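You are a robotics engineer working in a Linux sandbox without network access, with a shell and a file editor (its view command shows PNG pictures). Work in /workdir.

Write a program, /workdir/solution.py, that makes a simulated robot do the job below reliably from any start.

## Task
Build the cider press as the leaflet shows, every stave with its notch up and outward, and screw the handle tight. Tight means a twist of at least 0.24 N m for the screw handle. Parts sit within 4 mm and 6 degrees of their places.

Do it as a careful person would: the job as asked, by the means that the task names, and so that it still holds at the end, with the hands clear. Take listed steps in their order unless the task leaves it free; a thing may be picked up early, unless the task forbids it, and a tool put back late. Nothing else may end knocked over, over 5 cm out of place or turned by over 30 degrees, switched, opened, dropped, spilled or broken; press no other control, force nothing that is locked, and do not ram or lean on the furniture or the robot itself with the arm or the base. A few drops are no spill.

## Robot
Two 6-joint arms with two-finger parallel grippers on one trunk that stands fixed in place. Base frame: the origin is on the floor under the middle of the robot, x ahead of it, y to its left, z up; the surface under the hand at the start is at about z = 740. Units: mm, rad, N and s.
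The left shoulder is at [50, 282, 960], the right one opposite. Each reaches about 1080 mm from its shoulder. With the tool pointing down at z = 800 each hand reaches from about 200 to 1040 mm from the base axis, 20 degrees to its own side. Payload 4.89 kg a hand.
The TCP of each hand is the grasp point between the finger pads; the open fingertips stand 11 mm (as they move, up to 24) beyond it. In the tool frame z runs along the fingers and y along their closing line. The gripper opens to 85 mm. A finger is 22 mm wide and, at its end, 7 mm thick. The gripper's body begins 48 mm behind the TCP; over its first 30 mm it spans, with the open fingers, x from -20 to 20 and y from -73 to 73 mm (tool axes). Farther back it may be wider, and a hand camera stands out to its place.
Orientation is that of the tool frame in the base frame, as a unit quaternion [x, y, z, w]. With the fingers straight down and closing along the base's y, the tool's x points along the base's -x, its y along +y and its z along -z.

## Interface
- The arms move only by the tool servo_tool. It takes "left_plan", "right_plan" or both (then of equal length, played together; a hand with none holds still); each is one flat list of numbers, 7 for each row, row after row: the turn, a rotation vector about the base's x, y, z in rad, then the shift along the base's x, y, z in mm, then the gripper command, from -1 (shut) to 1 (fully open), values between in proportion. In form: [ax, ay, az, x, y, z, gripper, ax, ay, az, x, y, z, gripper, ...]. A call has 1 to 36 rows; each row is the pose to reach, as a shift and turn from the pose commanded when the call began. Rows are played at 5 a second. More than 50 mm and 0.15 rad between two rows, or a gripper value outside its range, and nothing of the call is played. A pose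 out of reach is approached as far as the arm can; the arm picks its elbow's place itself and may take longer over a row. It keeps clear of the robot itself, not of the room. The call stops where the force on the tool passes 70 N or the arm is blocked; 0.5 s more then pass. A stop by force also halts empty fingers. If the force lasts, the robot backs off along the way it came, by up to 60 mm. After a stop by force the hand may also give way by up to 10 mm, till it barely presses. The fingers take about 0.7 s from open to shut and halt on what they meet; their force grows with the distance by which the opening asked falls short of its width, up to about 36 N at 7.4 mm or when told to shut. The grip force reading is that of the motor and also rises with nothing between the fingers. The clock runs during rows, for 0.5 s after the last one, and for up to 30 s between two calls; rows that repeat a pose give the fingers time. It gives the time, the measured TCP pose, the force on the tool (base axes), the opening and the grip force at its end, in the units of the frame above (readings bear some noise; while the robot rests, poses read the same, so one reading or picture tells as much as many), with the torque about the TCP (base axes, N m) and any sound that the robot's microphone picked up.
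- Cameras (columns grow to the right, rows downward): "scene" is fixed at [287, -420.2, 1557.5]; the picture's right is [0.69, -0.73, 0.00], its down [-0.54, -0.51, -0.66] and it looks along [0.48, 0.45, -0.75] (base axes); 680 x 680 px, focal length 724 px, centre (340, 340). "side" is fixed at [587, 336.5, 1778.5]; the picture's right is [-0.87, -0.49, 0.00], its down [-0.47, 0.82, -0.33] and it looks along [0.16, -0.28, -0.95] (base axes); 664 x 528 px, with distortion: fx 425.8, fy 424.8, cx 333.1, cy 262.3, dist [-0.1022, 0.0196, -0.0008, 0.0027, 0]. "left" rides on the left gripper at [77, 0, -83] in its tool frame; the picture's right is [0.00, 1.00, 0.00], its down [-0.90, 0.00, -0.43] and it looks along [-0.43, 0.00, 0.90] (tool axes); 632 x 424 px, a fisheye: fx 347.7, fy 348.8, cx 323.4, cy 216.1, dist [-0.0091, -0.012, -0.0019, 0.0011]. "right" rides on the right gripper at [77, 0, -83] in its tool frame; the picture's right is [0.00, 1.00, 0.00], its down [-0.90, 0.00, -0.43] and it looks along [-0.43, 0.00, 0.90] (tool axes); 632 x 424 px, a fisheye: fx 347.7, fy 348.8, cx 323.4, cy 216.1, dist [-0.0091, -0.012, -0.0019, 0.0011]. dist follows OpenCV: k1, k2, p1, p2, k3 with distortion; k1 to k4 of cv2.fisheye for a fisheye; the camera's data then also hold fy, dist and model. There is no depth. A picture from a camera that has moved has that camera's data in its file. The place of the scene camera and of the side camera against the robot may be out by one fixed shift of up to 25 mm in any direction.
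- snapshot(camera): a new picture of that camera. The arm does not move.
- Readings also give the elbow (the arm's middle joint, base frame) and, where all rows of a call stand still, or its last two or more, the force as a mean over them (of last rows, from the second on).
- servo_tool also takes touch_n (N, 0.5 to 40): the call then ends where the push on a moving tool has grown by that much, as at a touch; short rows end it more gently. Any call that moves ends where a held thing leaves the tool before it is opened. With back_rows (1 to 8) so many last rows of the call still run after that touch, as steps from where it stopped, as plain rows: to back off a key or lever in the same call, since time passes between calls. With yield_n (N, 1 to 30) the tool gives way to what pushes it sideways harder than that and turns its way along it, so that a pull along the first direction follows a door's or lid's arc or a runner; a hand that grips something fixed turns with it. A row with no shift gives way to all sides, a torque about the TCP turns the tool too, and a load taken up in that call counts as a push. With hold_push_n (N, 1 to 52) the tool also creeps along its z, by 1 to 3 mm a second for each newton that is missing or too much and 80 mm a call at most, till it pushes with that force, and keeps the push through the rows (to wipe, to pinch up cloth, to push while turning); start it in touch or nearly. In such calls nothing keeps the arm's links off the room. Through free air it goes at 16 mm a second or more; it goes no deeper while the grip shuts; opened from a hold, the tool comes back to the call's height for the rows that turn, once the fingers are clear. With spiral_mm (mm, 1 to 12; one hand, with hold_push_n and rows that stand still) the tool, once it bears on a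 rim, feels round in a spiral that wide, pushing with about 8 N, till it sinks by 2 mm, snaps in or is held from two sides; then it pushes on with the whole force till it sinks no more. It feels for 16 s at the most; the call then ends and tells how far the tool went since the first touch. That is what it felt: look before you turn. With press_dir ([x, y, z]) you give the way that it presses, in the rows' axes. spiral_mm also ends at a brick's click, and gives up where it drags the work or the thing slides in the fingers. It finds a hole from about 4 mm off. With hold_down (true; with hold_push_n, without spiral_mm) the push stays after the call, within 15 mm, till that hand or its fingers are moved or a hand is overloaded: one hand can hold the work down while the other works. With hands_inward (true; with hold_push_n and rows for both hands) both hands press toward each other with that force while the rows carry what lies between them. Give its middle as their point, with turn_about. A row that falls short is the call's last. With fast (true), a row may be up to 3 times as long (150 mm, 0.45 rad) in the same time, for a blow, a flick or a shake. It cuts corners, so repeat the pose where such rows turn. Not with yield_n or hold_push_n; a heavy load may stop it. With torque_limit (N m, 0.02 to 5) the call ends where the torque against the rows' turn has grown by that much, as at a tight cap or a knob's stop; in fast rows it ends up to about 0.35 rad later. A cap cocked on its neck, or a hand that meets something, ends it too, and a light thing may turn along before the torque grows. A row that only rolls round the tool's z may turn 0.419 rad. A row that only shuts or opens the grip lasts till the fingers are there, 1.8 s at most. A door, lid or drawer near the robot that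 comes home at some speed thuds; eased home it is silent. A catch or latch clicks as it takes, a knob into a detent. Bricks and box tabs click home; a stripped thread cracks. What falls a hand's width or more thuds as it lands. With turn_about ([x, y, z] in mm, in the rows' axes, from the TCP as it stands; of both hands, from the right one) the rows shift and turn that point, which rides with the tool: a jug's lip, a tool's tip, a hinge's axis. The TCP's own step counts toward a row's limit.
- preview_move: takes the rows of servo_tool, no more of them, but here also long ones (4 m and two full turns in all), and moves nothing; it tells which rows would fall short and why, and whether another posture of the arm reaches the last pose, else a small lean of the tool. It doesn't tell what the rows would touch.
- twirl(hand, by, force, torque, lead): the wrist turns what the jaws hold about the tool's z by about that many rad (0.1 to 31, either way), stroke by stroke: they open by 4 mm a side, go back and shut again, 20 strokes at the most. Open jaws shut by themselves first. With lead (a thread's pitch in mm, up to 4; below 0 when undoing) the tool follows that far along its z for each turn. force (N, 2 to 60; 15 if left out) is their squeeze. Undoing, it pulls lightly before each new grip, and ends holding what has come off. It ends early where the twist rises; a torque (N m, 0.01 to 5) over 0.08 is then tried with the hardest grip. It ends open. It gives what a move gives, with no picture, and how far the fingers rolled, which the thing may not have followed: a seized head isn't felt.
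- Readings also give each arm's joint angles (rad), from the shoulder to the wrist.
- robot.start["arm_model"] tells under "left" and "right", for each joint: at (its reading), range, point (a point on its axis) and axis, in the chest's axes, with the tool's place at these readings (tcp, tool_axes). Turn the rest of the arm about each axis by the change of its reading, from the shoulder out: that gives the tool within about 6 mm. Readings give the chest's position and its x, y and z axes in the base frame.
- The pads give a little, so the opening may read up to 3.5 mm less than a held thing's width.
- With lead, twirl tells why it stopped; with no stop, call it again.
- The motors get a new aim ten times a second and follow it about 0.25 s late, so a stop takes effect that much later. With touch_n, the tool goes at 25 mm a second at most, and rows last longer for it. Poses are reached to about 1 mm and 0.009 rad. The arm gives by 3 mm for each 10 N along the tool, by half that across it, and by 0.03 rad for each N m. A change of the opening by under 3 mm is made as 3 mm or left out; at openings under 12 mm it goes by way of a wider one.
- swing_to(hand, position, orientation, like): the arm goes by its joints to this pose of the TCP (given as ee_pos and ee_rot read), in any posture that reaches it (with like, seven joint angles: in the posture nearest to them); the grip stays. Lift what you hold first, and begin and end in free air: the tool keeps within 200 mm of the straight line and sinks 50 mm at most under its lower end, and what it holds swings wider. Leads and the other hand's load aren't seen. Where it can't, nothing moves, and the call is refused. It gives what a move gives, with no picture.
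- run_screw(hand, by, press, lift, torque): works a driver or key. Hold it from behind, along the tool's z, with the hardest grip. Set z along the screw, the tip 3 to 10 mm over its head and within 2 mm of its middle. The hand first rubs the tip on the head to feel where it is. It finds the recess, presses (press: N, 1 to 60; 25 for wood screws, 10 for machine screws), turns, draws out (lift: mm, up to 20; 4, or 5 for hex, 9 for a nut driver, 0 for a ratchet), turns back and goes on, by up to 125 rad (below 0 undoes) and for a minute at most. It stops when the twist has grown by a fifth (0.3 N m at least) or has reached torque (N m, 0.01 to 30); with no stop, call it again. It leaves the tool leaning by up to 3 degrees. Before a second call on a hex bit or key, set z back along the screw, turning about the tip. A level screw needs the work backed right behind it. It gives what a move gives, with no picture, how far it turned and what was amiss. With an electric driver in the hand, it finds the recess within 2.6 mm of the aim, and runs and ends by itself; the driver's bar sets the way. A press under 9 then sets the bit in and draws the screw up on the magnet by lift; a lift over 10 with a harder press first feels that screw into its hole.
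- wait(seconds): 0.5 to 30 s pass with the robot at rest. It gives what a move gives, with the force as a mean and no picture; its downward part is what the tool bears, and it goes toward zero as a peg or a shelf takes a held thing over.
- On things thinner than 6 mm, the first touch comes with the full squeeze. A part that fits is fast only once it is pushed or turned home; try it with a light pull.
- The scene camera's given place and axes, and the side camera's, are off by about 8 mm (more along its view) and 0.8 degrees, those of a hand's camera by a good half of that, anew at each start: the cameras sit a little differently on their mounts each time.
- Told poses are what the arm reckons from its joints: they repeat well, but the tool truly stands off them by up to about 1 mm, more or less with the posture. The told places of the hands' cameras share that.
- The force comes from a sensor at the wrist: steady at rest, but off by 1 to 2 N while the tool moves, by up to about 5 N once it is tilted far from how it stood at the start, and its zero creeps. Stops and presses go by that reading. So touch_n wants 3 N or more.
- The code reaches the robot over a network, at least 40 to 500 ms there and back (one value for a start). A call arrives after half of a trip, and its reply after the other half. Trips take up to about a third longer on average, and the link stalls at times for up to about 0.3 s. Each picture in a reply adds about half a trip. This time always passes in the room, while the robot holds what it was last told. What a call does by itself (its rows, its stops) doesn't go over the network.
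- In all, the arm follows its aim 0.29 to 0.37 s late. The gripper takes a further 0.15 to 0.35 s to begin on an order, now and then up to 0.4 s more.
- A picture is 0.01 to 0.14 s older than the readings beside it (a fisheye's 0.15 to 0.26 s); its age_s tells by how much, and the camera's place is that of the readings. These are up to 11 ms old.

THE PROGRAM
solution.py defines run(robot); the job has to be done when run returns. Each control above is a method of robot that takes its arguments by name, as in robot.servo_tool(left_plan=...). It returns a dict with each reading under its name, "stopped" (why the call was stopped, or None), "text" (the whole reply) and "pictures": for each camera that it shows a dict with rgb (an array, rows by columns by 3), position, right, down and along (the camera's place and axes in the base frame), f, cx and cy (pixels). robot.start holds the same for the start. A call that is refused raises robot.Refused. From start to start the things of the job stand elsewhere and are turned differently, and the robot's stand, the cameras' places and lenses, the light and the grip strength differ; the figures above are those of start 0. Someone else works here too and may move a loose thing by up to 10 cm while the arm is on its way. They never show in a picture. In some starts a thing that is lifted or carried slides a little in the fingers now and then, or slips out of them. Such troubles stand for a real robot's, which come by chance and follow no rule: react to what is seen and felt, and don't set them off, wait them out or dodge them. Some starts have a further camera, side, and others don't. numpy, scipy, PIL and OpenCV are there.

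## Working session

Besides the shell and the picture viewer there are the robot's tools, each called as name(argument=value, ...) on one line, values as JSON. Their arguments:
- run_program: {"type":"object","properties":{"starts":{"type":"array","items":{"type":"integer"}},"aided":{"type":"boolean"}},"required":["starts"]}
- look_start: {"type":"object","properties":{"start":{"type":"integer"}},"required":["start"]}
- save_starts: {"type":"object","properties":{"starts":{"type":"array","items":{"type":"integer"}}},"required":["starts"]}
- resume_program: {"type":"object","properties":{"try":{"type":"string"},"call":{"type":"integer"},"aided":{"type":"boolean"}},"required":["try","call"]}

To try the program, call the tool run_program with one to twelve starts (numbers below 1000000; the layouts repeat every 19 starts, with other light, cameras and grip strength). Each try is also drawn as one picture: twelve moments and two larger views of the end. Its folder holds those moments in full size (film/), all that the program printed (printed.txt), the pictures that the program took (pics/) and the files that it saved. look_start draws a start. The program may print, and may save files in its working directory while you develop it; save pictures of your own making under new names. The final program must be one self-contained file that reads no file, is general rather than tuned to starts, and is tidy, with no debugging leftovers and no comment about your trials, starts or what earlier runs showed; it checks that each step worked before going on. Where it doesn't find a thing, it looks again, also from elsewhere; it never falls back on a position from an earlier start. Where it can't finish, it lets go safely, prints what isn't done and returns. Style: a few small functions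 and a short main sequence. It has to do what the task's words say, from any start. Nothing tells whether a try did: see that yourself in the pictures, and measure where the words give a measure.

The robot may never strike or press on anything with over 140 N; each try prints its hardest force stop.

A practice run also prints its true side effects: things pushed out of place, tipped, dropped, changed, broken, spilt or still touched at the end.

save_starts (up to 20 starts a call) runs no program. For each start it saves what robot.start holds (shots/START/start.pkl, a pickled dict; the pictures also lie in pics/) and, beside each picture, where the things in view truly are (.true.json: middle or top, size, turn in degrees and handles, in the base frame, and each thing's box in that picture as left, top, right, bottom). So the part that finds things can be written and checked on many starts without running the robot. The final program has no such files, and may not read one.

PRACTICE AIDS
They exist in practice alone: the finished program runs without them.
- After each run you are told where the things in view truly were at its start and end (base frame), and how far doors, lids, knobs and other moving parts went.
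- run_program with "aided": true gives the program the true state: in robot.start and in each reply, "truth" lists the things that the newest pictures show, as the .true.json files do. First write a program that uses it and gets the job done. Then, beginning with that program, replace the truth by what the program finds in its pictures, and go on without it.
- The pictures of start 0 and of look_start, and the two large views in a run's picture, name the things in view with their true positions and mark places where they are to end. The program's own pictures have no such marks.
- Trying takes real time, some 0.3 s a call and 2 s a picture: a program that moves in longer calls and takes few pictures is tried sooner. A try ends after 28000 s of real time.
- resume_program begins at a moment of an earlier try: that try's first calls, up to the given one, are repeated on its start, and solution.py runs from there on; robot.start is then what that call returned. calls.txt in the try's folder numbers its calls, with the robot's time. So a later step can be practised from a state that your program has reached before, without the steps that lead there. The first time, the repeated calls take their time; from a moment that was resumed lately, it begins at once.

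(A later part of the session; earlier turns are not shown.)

```bash
cd /workdir && cat dev/dbg.py dev/e8.py dev/mkres.py dev/off.py dev/show.py dev/col.py sm.sh raw.py; ls runs; nproc; free -g
```

```text
# ================= development only
import re as _re, pickle as _pk, time as _tm
_LOG=[]; _NOTES=[]; _ARMS={}; _TXT=[]; _CALLS=[0]
def _fmt(a):
    if isinstance(a,np.ndarray) and a.shape==(4,4): return '[%s|%s]'%(' '.join('%.1f'%x for x in a[:3,3]),' '.join('%.1f'%x for x in turn_of(a)/DEG))
    if isinstance(a,np.ndarray): return '('+' '.join('%.2f'%x for x in a.ravel())+')'
    if isinstance(a,(float,np.floating)): return '%.2f'%a
    return _re.sub(r'stopped in row (\d+).*tool got',r'STOP\1',str(a))
def log(*a):
    _TXT.append('%d: '%_CALLS[0]+' '.join(map(_fmt,a)))
def note(view,bench,thing):
    _NOTES.append((view.n,thing.name,thing.pose.copy(),[(t.name,t.pose.copy()) for t in bench.things if t is not thing and t.local is not None]))
def _look2(self):
    self.read(self.robot.wait(seconds=0.5)); r=self.robot.snapshot(camera=self.hand); pic=r["pictures"][self.hand]
    v=View(pic,self); v.n=len(_LOG); _ARMS[self.hand]=self
    _LOG.append(dict(pic=pic,hand=self.hand,tool=self.pose.copy(),told=self.told.copy(),width=self.width,truth=r.get('truth'),call=_CALLS[0]))
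    return v
Arm.look=_look2
class _Count:
    def __init__(s,r): s._r=r; s.start=r.start; s.Refused=r.Refused
    def __getattr__(s,k):
        f=getattr(s._r,k)
        def g(**kw):
            _CALLS[0]+=1
            r=f(**kw)
            if k!='snapshot': _RAW.append((_CALLS[0],k,{a:b for a,b in kw.items() if 'plan' not in a},r.get('text')))
            return r
        return g
_RAW=[]
_run=run
def run(robot):
    try: _run(_Count(robot))
    finally:
        if _LOG: _LOG[-1].update(mounts={h:a.mount for h,a in _ARMS.items()},offsets={h:a.offset for h,a in _ARMS.items()})
        _pk.dump(_LOG,open('views.pkl','wb')); _pk.dump(_NOTES,open('notes.pkl','wb'))
        open('log.txt','w').write('\n'.join(_TXT)+'\n'); open('raw.txt','w').write('\n'.join('## %d %s %s\n%s'%r for r in _RAW))
def run(robot):
    bench = restore(robot); arm = bench.arms[1]; pan = bench.pan
    h = [t for t in bench.things if t.name == 'handle'][0]; h.on = None
    arm.opening = 48
    arm.move(raised(arm.pose, 40))
    view = arm.look()
    h.local = best_of(HANDLE, [view], [pan.pose @ flat(z=182, yaw=a) for a in np.arange(0, pi, .02)], [])
    bench.see(h, view, (1, 1, 1, .01, .01, .03))
    grips = [h.pose @ flat(yaw=a) @ tool_at((0, 0, 8), -20 * DEG, 0, 32) for a in (0, pi)]
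    g = min(grips, key=lambda p: abs(arm.posture(p)[2]))
    arm.move(raised(g, 45)); print(arm.push(g, 3, 5))
    rest = twist(arm); arm.grip(0); print(rest, arm.width, arm.pose[2, 3])
    tot = 0
    for k in range(60):
        d = .05 if k < 7 else .02
        arm.play([arm.pose @ flat(yaw=d / 2), arm.pose @ flat(yaw=d)]); tot += d
        t = twist(arm) - rest
        s = ''
        if k % 4 == 0 or t > .3:
            v = arm.look(); bench.see(h, v, (1, 1, 1, .01, .01, .1)); s = '%.1f' % (yaw_of(h.pose) / DEG)
        print('%.2f %.2f w%.1f %s' % (tot, t, arm.width, s), end=' | ')
        if t > .75: break
"""mkres.py run viewno main.py : builds a solution that restores the bench as of a view"""
import sys,pickle,glob,numpy as np,subprocess
run=glob.glob('/workdir/runs/'+sys.argv[1])[0]; n=int(sys.argv[2])
L=pickle.load(open(run+'/views.pkl','rb')); N=[x for x in pickle.load(open(run+'/notes.pkl','rb')) if x[0]<=n][-1]
things=[(N[1],N[2].tolist())]+[(a,b.tolist()) for a,b in N[3]]
st=dict(mounts={h:m.tolist() for h,m in L[-1]['mounts'].items()},offsets={h:m.tolist() for h,m in L[-1]['offsets'].items()},things=things)
open('/tmp/res.py','w').write('_ST=%r\n'%st+'''
def restore(robot):
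    start=robot.start
    start.setdefault("arm_model",{"left":{"point":[[60,420,0]]},"right":{"point":[[60,-420,0]]}})
    start.update(robot.wait(seconds=0.5)); pics={}
    for h in ("left","right"): pics.update(robot.snapshot(camera=h)["pictures"])
    start["pictures"]=pics
    bench=Bench(robot)
    for a in bench.arms: a.mount=np.array(_ST["mounts"][a.hand]); a.offset=np.array(_ST["offsets"][a.hand]); a.opening=a.width
    SH=dict(LOOSE,pan=PAN,rack=RACK,stave=STAVE)
    for nm,p in _ST["things"]:
        t=bench.pan if nm=="pan" else Thing(nm,SH[nm]); t.local=np.array(p); bench.things.append(t)
    for t in bench.things:
        if t.name in("pan","rack"): continue
        if norm((t.pose-bench.pan.pose)[:2,3])<70 and t.pose[2,3]<935 and t.pose[2,3]>755: t.put_on(bench.pan)
        elif t.name=="stave":
            for r in bench.things:
                if r.name=="rack" and abs((inv(r.pose)@t.pose)[0,3])<5 and abs((inv(r.pose)@t.pose)[1,3])<110 and t.pose[2,3]<755: t.put_on(r)
    return bench
''')
subprocess.run(['/workdir/mk.sh','/tmp/res.py',sys.argv[3]])
print('view',n,'call',L[n]['call'])
"""offline helpers: load src + logged views"""
import sys,pickle,glob,time
import numpy as np,cv2
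src=''.join(open(f).read() for f in sorted(glob.glob('/workdir/src/[a-y]_*.py')))
src=src.replace('def run(robot)','def run_(robot)')
exec(compile(src,'src','exec'),globals())
sys.path.insert(0,'/workdir')
from mont import mont
np.set_printoptions(precision=2,suppress=True,linewidth=160)
class FA:
    def __init__(s,hand): s.hand=hand; s.mount=np.eye(4); s.offset=np.eye(4); s.side=1 if hand=='left' else -1
def load(folder,use_mount=False):
    L=pickle.load(open(folder+'/views.pkl','rb')); arms={h:FA(h) for h in('left','right')}; V=[]
    for i,e in enumerate(L):
        A=arms[e['hand']]; A.pose=e['tool']; A.told=e.get('told'); A.width=e['width']
        if A.told is None:
            p=e['pic']; A.told=frame(p['position'],Rotation.from_matrix(np.c_[p['right'],p['down'],p['along']]).as_rotvec())
        if use_mount: A.mount=L[-1]['mounts'][e['hand']]; A.offset=L[-1]['offsets'][e['hand']]
        v=View(e['pic'],A); v.rgb=e['pic']['rgb']; v.n=i; v.tool=e['tool']; v.truth=e.get('truth'); v.entry=e; V.append(v)
    return V,arms
def overlay(v,items,scale=2,others=(),crop=None):
    im=cv2.resize(v.rgb,None,fx=scale,fy=scale,interpolation=cv2.INTER_CUBIC).copy()
    allp=[]
    for k,(sh,pose) in enumerate(items):
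        p,t=v.visible(sh,inv(v.pose)@pose,list(others))
        if not len(p): continue
        px=(v.pixels(carry(pose,p))+.5)*scale-.5; allp.append(px)
        for q in px: cv2.circle(im,(int(round(q[0])),int(round(q[1]))),1 if scale>1.9 else 0,[(0,255,0),(0,255,255),(255,0,255)][k%3],-1)
    if crop and allp:
        a=np.vstack(allp); c=(a.min(0)+a.max(0))/2
        im=cv2.getRectSubPix(im,crop,(float(c[0]),float(c[1])))
    return im
def sheet(ims,out,cols):
    h=max(i.shape[0] for i in ims); w=max(i.shape[1] for i in ims); rows=-(-len(ims)//cols)
    S=np.zeros((rows*h,cols*w,3),np.uint8)
    for k,i in enumerate(ims): S[k//cols*h:k//cols*h+i.shape[0],k%cols*w:k%cols*w+i.shape[1]]=i
    cv2.imwrite('/workdir/v/'+out,S[...,::-1])
"""show.py run out cols scale n...  : overlays the last fit of views"""
exec(open('/workdir/dev/off.py').read())
SH={'pan':PAN,'rack':RACK,'stave':STAVE,'hoop':HOOP,'plate':PLATE,'block':BLOCK,'handle':HANDLE,'washer':WASHER}
def show(run,ns,out='a.png',cols=3,scale=1.,crop=None,plain=False):
    V,arms=load(run,True); N=pickle.load(open(run+'/notes.pkl','rb')); ims=[]
    for n in ns:
        v=V[n]; im=cv2.resize(v.rgb,None,fx=scale,fy=scale,interpolation=cv2.INTER_CUBIC).copy()
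        for k,(m,name,pose,rest) in enumerate([x for x in N if x[0]==n and not plain]):
            sh=SH[name]; others=[s@inv(p) for nm,p in rest for s in SH[nm].solids]
            p,t=v.visible(sh,inv(v.pose)@pose,others)
            for q in (v.pixels(carry(pose,p))+.5)*scale-.5 if len(p) else []: cv2.circle(im,(int(round(q[0])),int(round(q[1]))),1 if scale>1.9 else 0,[(0,255,0),(0,255,255),(255,0,255)][k%3],-1)
        if crop: x0,y0,x1,y1=[int(c*scale) for c in crop]; im=im[y0:y1,x0:x1].copy()
        cv2.putText(im,str(n),(4,16),0,.6,(255,255,0),2); ims.append(im)
    sheet(ims,out,cols)
if __name__=='__main__':
    a=sys.argv[1:]; crop=None; plain=False
    if 'plain' in a: a.remove('plain'); plain=True
    for x in list(a):
        if ',' in x: crop=tuple(map(int,x.split(','))); a.remove(x)
    show(glob.glob('runs/'+a[0])[0],[int(x) for x in a[3:]],'a.png',int(a[1]),float(a[2]),crop,plain)
exec(open('/workdir/dev/off.py').read())
def tint(c):
    l=np.log(c+8); return np.stack([l[...,0]-l[...,1],l[...,1]-l[...,2]],-1)
ims=[]
for run in sorted(glob.glob('runs/01[24]*')):
    V,arms=load(run,True); N=pickle.load(open(run+'/notes.pkl','rb'))[0]
    st=[p for a,p in N[3] if a=='stave']; rk=[p for a,p in N[3] if a=='rack']
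    for hand in ('left','right'):
        vs=[v for v in V[:6] if v.arm.hand==hand]
        def col(P):
            out=[]
            for v in vs:
                px=v.pixels(P); ok=v.inside(px)&~hidden(v.pose[:3,3],P,v.fingers,3)
                if ok.any(): out.append(sample(v.image,px[ok]))
            return np.vstack(out)
        c=col(np.vstack([carry(p,np.array([(-2,y,z) for y in(-5,5) for z in range(35,105,8)])) for p in st]))
        r=col(np.vstack([carry(p,np.array([(x,y,10) for x in(-28,28) for y in range(-110,110,8)])) for p in rk]))
        t=tint(c); print(run[9:],hand,np.median(c,0).round(),np.percentile(t,[5,50,95],axis=0).T.ravel(),'rack',np.percentile(tint(r),[25,50,95],axis=0).T.ravel())
        if hand=='right' and run[-2:] in('22','23','25'):
            v=vs[0]; d=(tint(v.image)-np.median(t,0))/(0.1,0.25); m=norm(d,axis=2)<1
            im=v.rgb.copy(); im[m]=(0,0,255); ims+= [cv2.resize(v.rgb,None,fx=.66,fy=.66),cv2.resize(im,None,fx=.66,fy=.66)]
sheet(ims[::2]+ims[1::2],'a.png',3)
#!/bin/bash
for d in /workdir/runs/$1*; do echo "--- $(basename $d) $(grep -c MISS $d/log.txt) misses"; grep -E "MISS|SLID|TROUBLE|NOT SEEN|twist [-0-9]$2" $d/log.txt | cut -c1-170; grep -i -h "sound\|heard\|crack\|thud\|click" $d/raw.txt | cut -c1-150; done
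import re,sys,glob
t=open(glob.glob('runs/'+sys.argv[1])[0]+'/raw.txt').read().split('## ')[1:]
a,b=int(sys.argv[2]),int(sys.argv[3]); hand=sys.argv[4] if len(sys.argv)>4 else 'left'
for blk in t:
    n=int(blk.split()[0])
    if a<=n<=b:
        L=blk.split('\n')
        if 'wait' in L[0] and 'w' not in sys.argv[5:]: continue
        keep=[L[0]]+[l.split(': ',1)[1] for l in L[1:] if re.match(hand+r'_(ee_pos|contact_force|width|finger_force|wrist_torque)',l)]+[l for l in L[1:] if l and not re.match(r'(left_|right_|chest|time|(left|right) joints allow)',l)]
        print(' '.join(keep)[:330])
002_start5
003_start0
004_start8
005_start0
005_start1
005_start10
005_start11
005_start12
005_start2
005_start3
005_start4
005_start5
005_start6
005_start7
005_start9
006_start1
007_start1
007_start2
007_start3
008_start3
009_start3
010_start3
011_start3
012_start21
012_start22
013_start22
014_start23
014_start24
014_start25
014_start26
015_start26
2
               total        used        free      shared  buff/cache   available
Mem:               3           0           3           0           0           3
Swap:              0           0           0
```

View /workdir/start0/pics/000_scene.png

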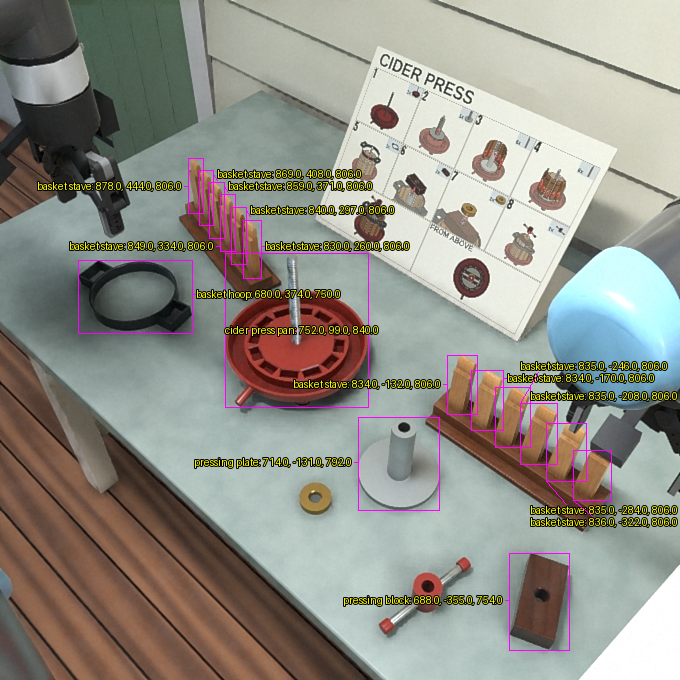

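```bash
cd /workdir && cat tab.py; python3 tab.py | head -60; cat runs/014_start23/log.txt | tail -30
```

```text
import json,glob,pickle,numpy as np
for s in range(19):
    T={}
    for f in glob.glob(f'shots/{s}/pics/*.true.json'):
        for t in json.load(open(f))['things']:
            T[(t['name'],tuple(t['centre']))]=t
    d=pickle.load(open(f'shots/{s}/start.pkl','rb'))
    print('==',s,list(d['pictures']),d['left_ee_pos'],d['left_ee_rot'],d['right_ee_pos'],d['chest position'],d['chest axes'][0])
    st=[t for t in T.values() if t['name']=='basket stave']
    st.sort(key=lambda t:-t['centre'][1])
    for t in T.values():
        if t['name']!='basket stave': print('  ',t['name'],t['centre'],t['size'],t['yaw'],t['foot_top_z'])
    print('   staves',len(st),[(t['centre'][0],t['centre'][1],t['yaw']) for t in st][::1], st[0]['size'],st[0]['foot_top_z'])
== 0 ['scene', 'right', 'left', 'side'] [593.1, 247.3, 1034.2] [0.0, 1.0, 0.0, 0.0] [714.8, -357.4, 1030.2] [0.2, 0.0, 959.9] [1.0, -0.0002, 0.0]
   cider press pan [752.0, 99.0, 840.0] [202.0, 227.0, 200.0] -85.0 [740.0, 940.0]
   basket hoop [680.0, 374.0, 750.0] [194.0, 134.0, 20.0] 100.0 [740.0, 760.0]
   pressing plate [714.0, -131.0, 792.0] [103.0, 103.0, 104.0] -87.0 [740.0, 844.0]
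   pressing block [688.0, -355.0, 754.0] [90.0, 44.0, 28.0] 21.0 [740.0, 768.0]
   staves 12 [(878.0, 444.0, 165.0), (869.0, 408.0, 165.0), (859.0, 371.0, 165.0), (849.0, 334.0, 165.0), (840.0, 297.0, 165.0), (830.0, 260.0, 165.0), (834.0, -132.0, -179.0), (834.0, -170.0, -179.0), (835.0, -208.0, -179.0), (835.0, -246.0, -179.0), (835.0, -284.0, -179.0), (836.0, -322.0, -179.0)] [13.0, 24.0, 112.0] [750.0, 862.0]
== 1 ['scene', 'right', 'left', 'side'] [587.4, 265.1, 1025.0] [0.0, 1.0, 0.0, 0.0] [515.1, -220.1, 1107.6] [0.1, 0.1, 959.9] [1.0, -0.0002, 0.0]
   cider press pan [475.0, 180.0, 840.0] [202.0, 227.0, 200.0] -80.0 [740.0, 940.0]
   basket hoop [391.0, 421.0, 750.0] [194.0, 134.0, 20.0] 11.0 [740.0, 760.0]
   pressing plate [476.0, -62.0, 792.0] [103.0, 103.0, 104.0] -172.0 [740.0, 844.0]
   pressing block [792.0, -174.0, 754.0] [90.0, 44.0, 28.0] -67.0 [740.0, 768.0]
   staves 12 [(560.0, 532.0, -177.0), (562.0, 494.0, -177.0), (564.0, 456.0, -177.0), (566.0, 418.0, -177.0), (568.0, 380.0, -177.0), (569.0, 342.0, -177.0), (590.0, -53.0, 179.0), (589.0, -91.0, 179.0), (589.0, -129.0, 179.0), (588.0, -167.0, 179.0), (587.0, -205.0, 179.0), (586.0, -243.0, 179.0)] [13.0, 24.0, 112.0] [750.0, 862.0]
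== 2 ['scene', 'right', 'left', 'side'] [550.5, 106.0, 1055.0] [0.0, 1.0, 0.0, 0.0] [642.6, -489.1, 1067.7] [-0.1, 0.0, 960.0] [1.0, -0.0002, 0.0]
   cider press pan [476.0, -38.0, 840.0] [202.0, 227.0, 200.0] 89.0 [740.0, 940.0]
   basket hoop [531.0, 242.0, 750.0] [194.0, 134.0, 20.0] -146.0 [740.0, 760.0]
   pressing plate [453.0, -227.0, 792.0] [103.0, 103.0, 104.0] -77.0 [740.0, 844.0]
   pressing block [562.0, -513.0, 754.0] [90.0, 44.0, 28.0] -106.0 [740.0, 768.0]
   staves 12 [(742.0, 351.0, -179.0), (742.0, 313.0, -179.0), (742.0, 275.0, -179.0), (743.0, 237.0, -179.0), (743.0, 199.0, -179.0), (743.0, 161.0, -179.0), (758.0, -146.0, 174.0), (754.0, -184.0, 174.0), (750.0, -221.0, 174.0), (746.0, -259.0, 174.0), (742.0, -297.0, 174.0), (738.0, -335.0, 174.0)] [13.0, 24.0, 112.0] [750.0, 862.0]
== 3 ['scene', 'right', 'left', 'side'] [608.7, 280.0, 1022.4] [0.0, 1.0, -0.001, 0.0] [597.2, -281.9, 1109.4] [-0.1, -0.1, 959.9] [1.0, -0.0002, 0.0]
   cider press pan [533.0, 58.0, 840.0] [202.0, 227.0, 200.0] -108.0 [740.0, 940.0]
   basket hoop [385.0, 350.0, 750.0] [194.0, 134.0, 20.0] -4.0 [740.0, 760.0]
   pressing plate [477.0, -160.0, 792.0] [103.0, 103.0, 104.0] -102.0 [740.0, 844.0]
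   pressing block [450.0, -373.0, 754.0] [90.0, 44.0, 28.0] 68.0 [740.0, 768.0]
   staves 12 [(570.0, 434.0, -164.0), (580.0, 398.0, -164.0), (591.0, 361.0, -164.0), (602.0, 325.0, -164.0), (612.0, 288.0, -164.0), (623.0, 252.0, -164.0), (631.0, -144.0, 175.0), (627.0, -182.0, 175.0), (624.0, -220.0, 175.0), (620.0, -258.0, 175.0), (617.0, -296.0, 175.0), (613.0, -333.0, 175.0)] [13.0, 24.0, 112.0] [750.0, 862.0]
== 4 ['scene', 'right', 'left', 'side'] [573.9, 288.8, 1102.6] [0.0, 1.0, 0.0, 0.0] [664.7, -197.5, 1014.4] [0.1, -0.1, 960.1] [1.0, -0.0002, 0.0]
   cider press pan [433.0, 98.0, 840.0] [202.0, 227.0, 200.0] -82.0 [740.0, 940.0]
   basket hoop [423.0, 406.0, 750.0] [194.0, 134.0, 20.0] -17.0 [740.0, 760.0]
   pressing plate [446.0, -104.0, 792.0] [103.0, 103.0, 104.0] -90.0 [740.0, 844.0]
   pressing block [408.0, -380.0, 754.0] [90.0, 44.0, 28.0] -19.0 [740.0, 768.0]
   staves 12 [(598.0, 484.0, -175.0), (601.0, 447.0, -175.0), (605.0, 409.0, -175.0), (608.0, 371.0, -175.0), (611.0, 333.0, -175.0), (614.0, 295.0, -175.0), (556.0, -79.0, -162.0), (568.0, -116.0, -162.0), (580.0, -152.0, -162.0), (592.0, -188.0, -162.0), (604.0, -224.0, -162.0), (616.0, -260.0, -162.0)] [13.0, 24.0, 112.0] [750.0, 862.0]
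== 5 ['scene', 'right', 'left', 'side'] [553.9, 87.5, 1062.4] [0.0, 1.0, 0.0, 0.0] [648.8, -431.6, 1085.1] [0.0, -0.4, 959.9] [1.0, 0.0, 0.0]
   cider press pan [407.0, -12.0, 840.0] [202.0, 227.0, 200.0] -81.0 [740.0, 940.0]
   basket hoop [328.0, 255.0, 750.0] [194.0, 134.0, 20.0] 36.0 [740.0, 760.0]
   pressing plate [410.0, -200.0, 792.0] [103.0, 103.0, 104.0] -90.0 [740.0, 844.0]
   pressing block [430.0, -409.0, 754.0] [90.0, 44.0, 28.0] 82.0 [740.0, 768.0]
   staves 12 [(548.0, 377.0, 168.0), (540.0, 340.0, 168.0), (532.0, 303.0, 168.0), (524.0, 266.0, 168.0), (517.0, 228.0, 168.0), (509.0, 191.0, 168.0), (532.0, -208.0, -176.0), (535.0, -246.0, -176.0), (537.0, -284.0, -176.0), (539.0, -322.0, -176.0), (542.0, -360.0, -176.0), (544.0, -398.0, -176.0)] [13.0, 24.0, 112.0] [750.0, 862.0]
== 6 ['scene', 'right', 'left', 'side'] [627.8, 220.0, 1034.7] [0.0, 1.0, 0.0, 0.001] [572.2, -309.5, 1102.0] [-0.1, -0.1, 960.0] [1.0, -0.0002, 0.0]
   cider press pan [640.0, 43.0, 840.0] [202.0, 227.0, 200.0] 94.0 [740.0, 940.0]
   basket hoop [459.0, 289.0, 750.0] [194.0, 134.0, 20.0] 75.0 [740.0, 760.0]
   pressing plate [603.0, -207.0, 792.0] [103.0, 103.0, 104.0] -87.0 [740.0, 844.0]
   pressing block [644.0, -427.0, 754.0] [90.0, 44.0, 28.0] 143.0 [740.0, 768.0]
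   staves 12 [(667.0, 391.0, 174.0), (663.0, 353.0, 174.0), (659.0, 316.0, 174.0), (655.0, 278.0, 174.0), (651.0, 240.0, 174.0), (647.0, 202.0, 174.0), (733.0, -112.0, 174.0), (729.0, -150.0, 174.0), (725.0, -187.0, 174.0), (721.0, -225.0, 174.0), (717.0, -263.0, 174.0), (713.0, -301.0, 174.0)] [13.0, 24.0, 112.0] [750.0, 862.0]
== 7 ['scene', 'right', 'left', 'side'] [631.1, 308.5, 1102.4] [0.0, 1.0, 0.0, 0.0] [647.6, -265.0, 1055.8] [-0.0, -0.1, 960.0] [1.0, -0.0002, 0.0]
   cider press pan [552.0, 94.0, 840.0] [202.0, 227.0, 200.0] 112.0 [740.0, 940.0]
   basket hoop [465.0, 373.0, 750.0] [194.0, 134.0, 20.0] -96.0 [740.0, 760.0]
   pressing plate [515.0, -154.0, 792.0] [103.0, 103.0, 104.0] 68.0 [740.0, 844.0]
   pressing block [427.0, -323.0, 754.0] [90.0, 44.0, 28.0] 96.0 [740.0, 768.0]
   staves 12 [(626.0, 528.0, -173.0), (631.0, 490.0, -173.0), (635.0, 452.0, -173.0), (640.0, 415.0, -173.0), (644.0, 377.0, -173.0), (648.0, 339.0, -173.0), (681.0, -131.0, 169.0), (674.0, -168.0, 169.0), (666.0, -206.0, 169.0), (659.0, -243.0, 169.0), (652.0, -280.0, 169.0), (645.0, -318.0, 169.0)] [13.0, 24.0, 112.0] [750.0, 862.0]
== 8 ['scene', 'right', 'left', 'side'] [537.1, 161.2, 1040.1] [0.0, 1.0, 0.0, 0.001] [672.7, -388.5, 1041.7] [0.0, 0.1, 960.0] [1.0, -0.0002, 0.0]
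   cider press pan [538.0, 40.0, 840.0] [202.0, 227.0, 200.0] -93.0 [740.0, 940.0]
   basket hoop [488.0, 315.0, 750.0] [194.0, 134.0, 20.0] -107.0 [740.0, 760.0]
   pressing plate [620.0, -185.0, 792.0] [103.0, 103.0, 104.0] -89.0 [740.0, 844.0]
   pressing block [612.0, -379.0, 754.0] [90.0, 44.0, 28.0] -105.0 [740.0, 768.0]
   staves 12 [(712.0, 379.0, -163.0), (724.0, 342.0, -163.0), (735.0, 306.0, -163.0), (746.0, 270.0, -163.0), (758.0, 234.0, -163.0), (769.0, 197.0, -163.0), (769.0, -116.0, 168.0), (761.0, -153.0, 168.0), (753.0, -190.0, 168.0), (745.0, -227.0, 168.0), (738.0, -265.0, 168.0), (730.0, -302.0, 168.0)] [13.0, 24.0, 112.0] [750.0, 862.0]
== 9 ['scene', 'right', 'left', 'side'] [586.3, 280.3, 1062.6] [0.001, 1.0, 0.0, 0.0] [588.8, -247.5, 1043.0] [-0.0, 0.0, 960.0] [1.0, -0.0002, 0.0]
   cider press pan [829.0, 88.0, 840.0] [202.0, 227.0, 200.0] 176.0 [740.0, 940.0]
   basket hoop [649.0, 447.0, 750.0] [194.0, 134.0, 20.0] -92.0 [740.0, 760.0]
   pressing plate [712.0, -112.0, 792.0] [103.0, 103.0, 104.0] -95.0 [740.0, 844.0]
   pressing block [719.0, -296.0, 754.0] [90.0, 44.0, 28.0] 56.0 [740.0, 768.0]
   staves 12 [(917.0, 438.0, 155.0), (901.0, 404.0, 155.0), (885.0, 369.0, 155.0), (869.0, 335.0, 155.0), (853.0, 300.0, 155.0), (838.0, 266.0, 155.0), (830.0, -93.0, -177.0), (831.0, -131.0, -177.0), (833.0, -169.0, -177.0), (835.0, -207.0, -177.0), (837.0, -245.0, -177.0), (839.0, -282.0, -177.0)] [13.0, 24.0, 112.0] [750.0, 862.0]
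154:   see rack 33 [-0.4 0.8 -0.2|0.0 -0.0 -0.1] 0.90 105
154:   see stave 33 [0.0 0.1 0.5|0.0 -0.0 -0.0] 0.75 142
157:   see rack 34 [0.2 -0.7 0.3|0.0 -0.0 0.1] 0.82 105
157:   see stave 34 [-0.0 0.2 1.4|0.0 0.0 -0.1] 0.89 140
158: down [0.2 -0.1 0.2|0.2 -0.0 -0.2] (-0.40 0.40 -0.50)
159: shut 8.00 (-0.20 0.50 -0.10)
160: lifted 8.00 (-0.80 0.40 -1.30)
164:   held stave 35 [-0.0 0.0 -0.8|0.0 -0.3 0.1] 0.83 131  alt 0.85
164:   see pan 35 [-0.5 0.1 -0.1|-0.0 -0.0 -0.0] 0.87 291
166: lower None 19.83 (-0.30 -0.30 0.30) (0.07 -0.02 -0.02)
168:   see pan 36 [0.4 0.1 0.0|-0.0 0.0 -0.0] 0.72 319
169: over (0, 0) [-0.0 -0.2 20.2|0.3 -0.2 0.2] (-0.20 0.10 -0.20)
170: lower None 10.01 (0.20 -0.30 0.30) (0.02 0.02 -0.03)
171: lower STOP5 -0.08 (0.00 -0.20 1.30) (0.00 -0.01 -0.02)
172: lower STOP1 -0.08 (0.00 -0.10 1.40) (0.00 0.02 -0.04)
176:   see pan 37 [0.1 0.1 -0.2|-0.0 -0.0 0.1] 0.79 336
176:   see stave 37 [0.0 0.7 0.9|0.4 -0.1 0.1] 0.76 170
176: sits [0.0 0.7 0.9|0.4 -0.1 0.1]
176: == stave 4 right 63.74 54.36 54.72 [592.1 -188.9 749.6|-0.0 -0.0 -161.9] [-2.5 5.4 120.1|116.4 116.4 -20.5]
180:   see rack 38 [0.3 -0.3 -0.4|0.0 -0.0 -0.4] 0.79 126
180:   see stave 38 [-0.3 -0.6 0.7|0.0 -0.0 0.1] 0.72 83
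183:   see rack 39 [-0.3 -0.6 -0.6|0.0 -0.0 -0.0] 0.79 122
183:   see stave 39 [0.3 -0.4 0.6|0.0 0.0 0.1] 0.61 75
184: down [0.6 0.3 0.5|0.3 -0.1 -0.3] (0.10 0.50 1.10)
185: shut 8.00 (-0.20 0.60 1.10)
186: TROUBLE the right arm was stopped: stopped in row 5 (right hand): the held thing left the tool; the commanded pose is now the measured one
192: find [599.6 -205.8 739.9|-0.0 0.0 99.9] 0.52 125
195: find [581.2 -159.9 740.1|-0.0 -0.0 124.3] 0.40 188
198: find [609.7 -248.3 739.9|-0.0 0.0 -97.1] 0.38 274
218: find [363.5 359.5 740.8|-0.0 -0.0 -97.4] 0.33 245
```

```bash
cd /workdir && cat runs/014_start25/log.txt | head -75 | cut -c1-200; tail -50 runs/014_start25/log.txt | cut -c1-200
```

```text
32: calibrated right 0.94 [626.9 41.9 739.5|-0.0 -0.0 4.2] [75.5 -0.1 -91.4|-19.7 -20.3 88.2]
45: calibrated left 0.92 [627.0 42.1 739.9|0.0 0.0 4.0] [71.8 -1.1 -80.9|-20.7 -20.0 88.7]
45: spout (0.01 0.02 0.00 0.22 0.01 0.00 0.00 0.00 0.00 0.00 0.00 0.01)
45: find [722.5 -205.9 739.0|0.0 0.0 174.2] 0.77 3218
45: find [655.9 296.1 741.2|0.0 0.0 174.0] 0.73 3586
45: find [457.8 289.4 740.9|0.0 -0.0 74.2] 0.66 1844
45: find [601.9 -206.6 739.9|-0.0 0.0 0.0] 0.89 1592
45: find [644.2 -427.6 739.4|0.0 0.0 142.2] 0.89 364
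45: find [451.9 -301.2 739.8|0.0 0.0 112.1] 0.79 519
45: find [468.0 60.4 740.4|-0.0 0.0 0.0] 0.92 407
45: == plate 11 right 53.76 59.61 59.70 [601.9 -206.6 739.9|-0.0 0.0 15.0] [-7.5 0.0 99.0|0.0 145.0 0.0]
49:   see plate 14 [1.5 -0.4 0.8|-0.0 0.0 0.0] 0.93 221
52:   see plate 15 [-0.2 0.1 0.4|-0.0 0.0 -0.0] 0.90 239
53: down [-0.5 -0.2 0.6|-0.1 -0.1 -0.0] (-1.10 1.20 1.70)
54: shut 29.20 (-0.10 1.50 2.20)
55: lifted 29.20 (-1.00 1.40 -2.30)
58:   held plate 16 [-0.4 0.2 0.5|0.0 0.1 -0.0] 0.87 257  alt 0.86
58:   see pan 16 [-0.3 -0.5 0.0|0.0 -0.0 0.0] 0.82 71
60: lower None 163.20 (-0.50 0.60 -1.30) (-0.17 0.05 -0.07)
61: over (0, 0) [-0.2 0.4 163.4|-0.1 -0.3 -0.2] (-0.40 0.50 -1.40)
62: lower None 154.40 (-0.30 0.80 -0.40) (-0.23 0.13 -0.10)
64: lower STOP3 43.20 (2.00 4.50 -2.20) (-0.18 0.06 -0.09)
65: lower STOP4 38.70 (1.50 4.90 -3.00) (-0.15 -0.03 -0.10)
66: lower STOP7 25.10 (1.70 4.40 -2.30) (-0.09 0.07 -0.06)
67: lower STOP10 1.03 (0.90 3.30 -0.20) (-0.01 -0.03 -0.02)
68: lower STOP2 0.93 (1.00 3.50 -0.10) (-0.04 -0.05 -0.04)
72:   see pan 17 [0.5 -0.0 0.6|-0.0 0.0 0.2] 0.72 408
72:   see plate 17 [-0.6 -0.2 0.2|-0.1 0.1 0.0] 0.82 256
72: sits [-0.6 -0.2 0.2|-0.1 0.1 0.0]
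72: == stave 0 right 64.68 55.30 58.42 [716.7 -262.6 749.0|0.0 0.0 174.2] [-2.5 5.4 120.1|116.4 116.4 -20.5]
75:   see rack 18 [-1.0 -0.9 -0.7|0.0 -0.0 -0.1] 0.89 180
75:   see stave 18 [0.2 -0.1 0.3|-0.0 -0.0 0.0] 0.96 83
78:   see rack 19 [0.5 -0.5 -0.1|-0.0 -0.0 0.1] 0.86 162
78:   see stave 19 [0.3 -0.3 1.0|0.0 -0.0 -0.1] 0.71 73
79: down [-0.6 -0.4 -0.1|0.1 0.1 -0.1] (0.50 -0.20 1.60)
80: shut 7.90 (0.40 -0.30 1.60)
81: lifted 7.90 (0.70 0.00 0.20)
84:   held stave 20 [0.2 0.3 -0.6|0.3 -0.1 -0.1] 0.84 116  alt 0.84
84:   see pan 20 [-0.5 0.1 -0.0|-0.0 0.0 0.1] 0.86 355
86: lower None 20.46 (0.20 1.20 0.60) (-0.15 0.07 -0.09)
88:   see pan 21 [0.3 -0.5 0.1|0.0 0.0 -0.1] 0.75 382
91: over (0, 0) [0.0 -0.4 20.3|-0.1 0.1 0.2] (-0.30 1.10 0.30)
92: lower None 10.09 (1.00 0.90 0.50) (-0.13 -0.19 -0.08)
93: lower None -0.80 (1.80 1.40 5.10) (-0.06 -0.12 -0.07)
94: lower None -0.81 (0.00 0.70 8.80) (-0.18 -0.04 -0.08)
98:   see pan 22 [-0.0 0.2 -0.2|0.0 0.0 0.1] 0.79 404
98:   see stave 22 [-0.1 0.2 0.6|-0.2 0.3 -0.4] 0.84 140
98: sits [-0.1 0.2 0.6|-0.2 0.3 -0.4]
98: == stave 1 right 64.87 55.49 59.93 [721.2 -223.5 748.2|0.0 0.0 174.1] [-2.5 5.4 120.1|116.4 116.4 -20.5]
101:   see rack 23 [0.1 0.3 -0.2|0.0 0.0 0.1] 0.93 126
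101:   see stave 23 [0.0 -0.1 0.5|0.0 -0.0 0.1] 0.89 121
104:   see rack 24 [0.2 -0.2 -0.2|0.0 -0.0 0.1] 0.91 118
104:   see stave 24 [0.2 -0.1 0.8|0.0 -0.0 -0.0] 0.94 115
105: down [0.4 -0.2 -0.2|-0.1 0.1 -0.3] (0.20 0.10 1.60)
106: shut 7.90 (0.40 0.10 1.70)
107: lifted 7.90 (0.70 0.90 0.50)
110:   held stave 25 [1.2 0.2 1.5|0.1 -0.4 0.2] 0.80 117  alt 0.79
110:   see pan 25 [-0.3 0.0 0.2|-0.0 0.0 -0.2] 0.84 324
112: lower None 20.09 (0.40 0.30 1.10) (-0.06 0.09 0.00)
114:   see pan 26 [0.4 0.3 0.2|-0.0 0.0 -0.1] 0.71 361
114: over (0, 0) [-0.4 -0.2 20.0|-0.0 0.2 -0.2] (0.30 0.30 1.10)
115: lower None 9.62 (0.80 1.40 1.50) (0.05 -0.04 -0.01)
116: lower None -0.49 (0.00 0.40 5.50) (-0.04 0.06 0.01)
117: lower None -0.57 (-0.10 1.10 10.30) (-0.02 0.03 -0.01)
121:   see pan 27 [0.3 -0.1 -0.4|-0.0 0.0 0.0] 0.78 380
121:   see stave 27 [-0.4 0.1 0.2|-0.0 0.3 0.0] 0.76 141
121: sits [-0.4 0.1 0.2|-0.0 0.3 0.0]
121: == stave 2 right 65.05 55.67 58.20 [724.8 -185.7 747.8|0.0 0.0 174.3] [-2.5 5.4 120.1|116.4 116.4 -20.5]
124:   see rack 28 [-0.9 0.5 -0.1|0.0 -0.0 -0.1] 0.92 104
124:   see stave 28 [0.4 -0.2 0.3|0.0 0.0 0.1] 0.84 122
127:   see rack 29 [0.4 -0.3 0.1|0.0 -0.0 0.0] 0.92 104
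127:   see stave 29 [-0.0 -0.6 1.3|0.0 0.0 -0.0] 0.84 114
128: down [0.7 0.1 0.1|-0.2 -0.1 -0.1] (0.70 0.00 1.40)
129: shut 7.90 (0.40 -0.20 1.10)
130: lifted 7.90 (1.10 -0.20 0.60)
431: lower None -1.23 (-2.00 3.10 5.00) (-0.18 0.15 0.01)
432: lower None -1.23 (1.50 4.40 6.80) (-0.14 0.07 0.02)
436:   see pan 88 [0.3 -0.2 0.4|-0.0 0.0 0.1] 0.97 140
436:   see block 88 [-0.1 0.2 -1.0|-0.3 -0.1 -0.3] 0.86 91
436: sits [-0.1 0.2 -1.0|-0.3 -0.1 -0.3]
436: == washer 11 left 64.82 59.85 59.82 [468.0 60.4 740.4|-0.0 0.0 -30.0] [-0.0 0.0 24.1|0.0 180.0 0.0]
440:   see washer 89 [1.7 0.7 -0.1|0.0 0.0 -0.0] 0.87 99
443:   see washer 90 [0.4 -0.3 0.1|0.0 -0.0 -0.0] 0.80 99
444: down [0.6 0.1 -0.2|-0.1 0.0 -0.3] (0.20 0.00 -0.30)
445: shut 40.00 (-0.10 0.40 -0.10)
446: lifted 40.00 (-0.20 0.10 -1.70)
447: TROUBLE the left arm was stopped: stopped in row 6 (left hand): the held thing left the tool; the commanded pose is now the measured one
453: find [463.3 45.6 740.2|-0.0 -0.0 -0.0] 0.95 101
453: == washer 11 left 64.38 59.94 59.82 [463.3 45.6 740.2|-0.0 -0.0 -30.0] [-0.0 0.0 24.1|0.0 180.0 0.0]
456:   see washer 93 [0.9 -0.7 -0.0|0.0 -0.0 -0.0] 0.85 99
459:   see washer 94 [0.5 0.1 0.2|0.0 -0.0 -0.0] 0.80 99
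460: down [-0.0 0.4 -0.2|-0.3 0.1 0.3] (-0.30 -0.50 0.10)
461: shut 39.60 (-0.10 -0.60 0.10)
462: lifted 39.60 (0.50 -0.60 -1.50)
465:   held washer 95 [0.2 -0.1 -0.7|0.1 0.5 -0.0] 0.77 81  alt 0.81
465:   see pan 95 [0.0 0.2 -0.4|-0.0 0.0 -0.9] 0.87 188
467: lower None 32.59 (-0.20 -0.30 -2.00) (0.03 -0.04 0.00)
469: over (0, 0) [-0.1 0.2 32.2|0.1 -0.1 0.1] (0.20 -0.50 -1.00)
470: lower None 22.39 (-0.60 0.70 -1.20) (-0.12 -0.12 0.00)
471: lower STOP9 0.89 (0.60 0.20 0.80) (-0.05 0.02 -0.01)
472: lower STOP2 0.89 (0.60 0.10 0.70) (-0.03 0.04 -0.01)
476:   see pan 96 [-0.2 -0.3 0.1|0.0 -0.0 -0.0] 0.97 151
476:   see washer 96 [-0.1 0.0 0.2|-0.1 -0.4 0.0] 0.88 69
476: sits [-0.1 0.0 0.2|-0.1 -0.4 0.0]
476: == handle 11 right 63.67 58.73 58.67 [451.9 -301.2 739.8|-0.0 0.0 -67.9] [-0.0 -0.0 45.0|-127.3 127.3 0.0]
480:   see handle 97 [-0.3 1.2 -0.1|-0.0 0.0 -1.5] 0.93 141
483:   see handle 98 [0.1 0.3 0.1|-0.0 -0.0 -0.4] 0.80 140
484: down [0.2 -0.3 -0.5|-0.5 -0.1 0.1] (1.00 0.50 1.40)
485: shut 32.00 (0.70 0.80 1.30)
486: lifted 32.00 (1.00 0.00 -1.10)
489:   held handle 99 [0.1 0.2 -0.6|0.2 0.3 0.1] 0.77 106  alt 0.79
489:   see pan 99 [-0.2 0.1 0.1|-0.0 -0.0 0.5] 0.90 191
491: lower None 22.55 (0.40 1.00 -0.60) (-0.12 0.05 0.02)
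492: over (0, 0) [0.2 -0.4 22.2|0.1 -0.1 -0.2] (0.60 0.20 -0.90)
493: lower None 12.35 (1.40 1.40 -0.20) (-0.07 0.21 -0.01)
494: lower STOP2 11.04 (0.90 1.10 -1.00) (-0.06 0.06 -0.03)
495: lower None 11.04 (2.10 3.10 4.00) (-0.08 0.14 -0.02)
496: twirl None [626.8 41.9 973.5|-159.3 -83.0 -0.0] 48.20 (0.80 0.30 1.40)
497: twirl None [627.0 42.0 969.0|158.7 84.5 0.2] 48.20 (0.90 0.20 0.60)
498: twirl the twist at the wrist rose to the torque asked for [626.7 42.1 968.0|-31.1 177.3 -0.4] 49.00 (0.60 0.40 0.10)
508: twist 0.46 -0.00
517: twist 0.44 -0.00
525:   see pan 100 [-0.1 -0.2 0.1|0.0 0.0 -0.0] 0.97 167
525:   see handle 100 [-0.1 0.2 0.7|0.2 -0.1 0.7] 0.70 122
525: sits [-0.1 0.2 0.7|0.2 -0.1 0.7]
```

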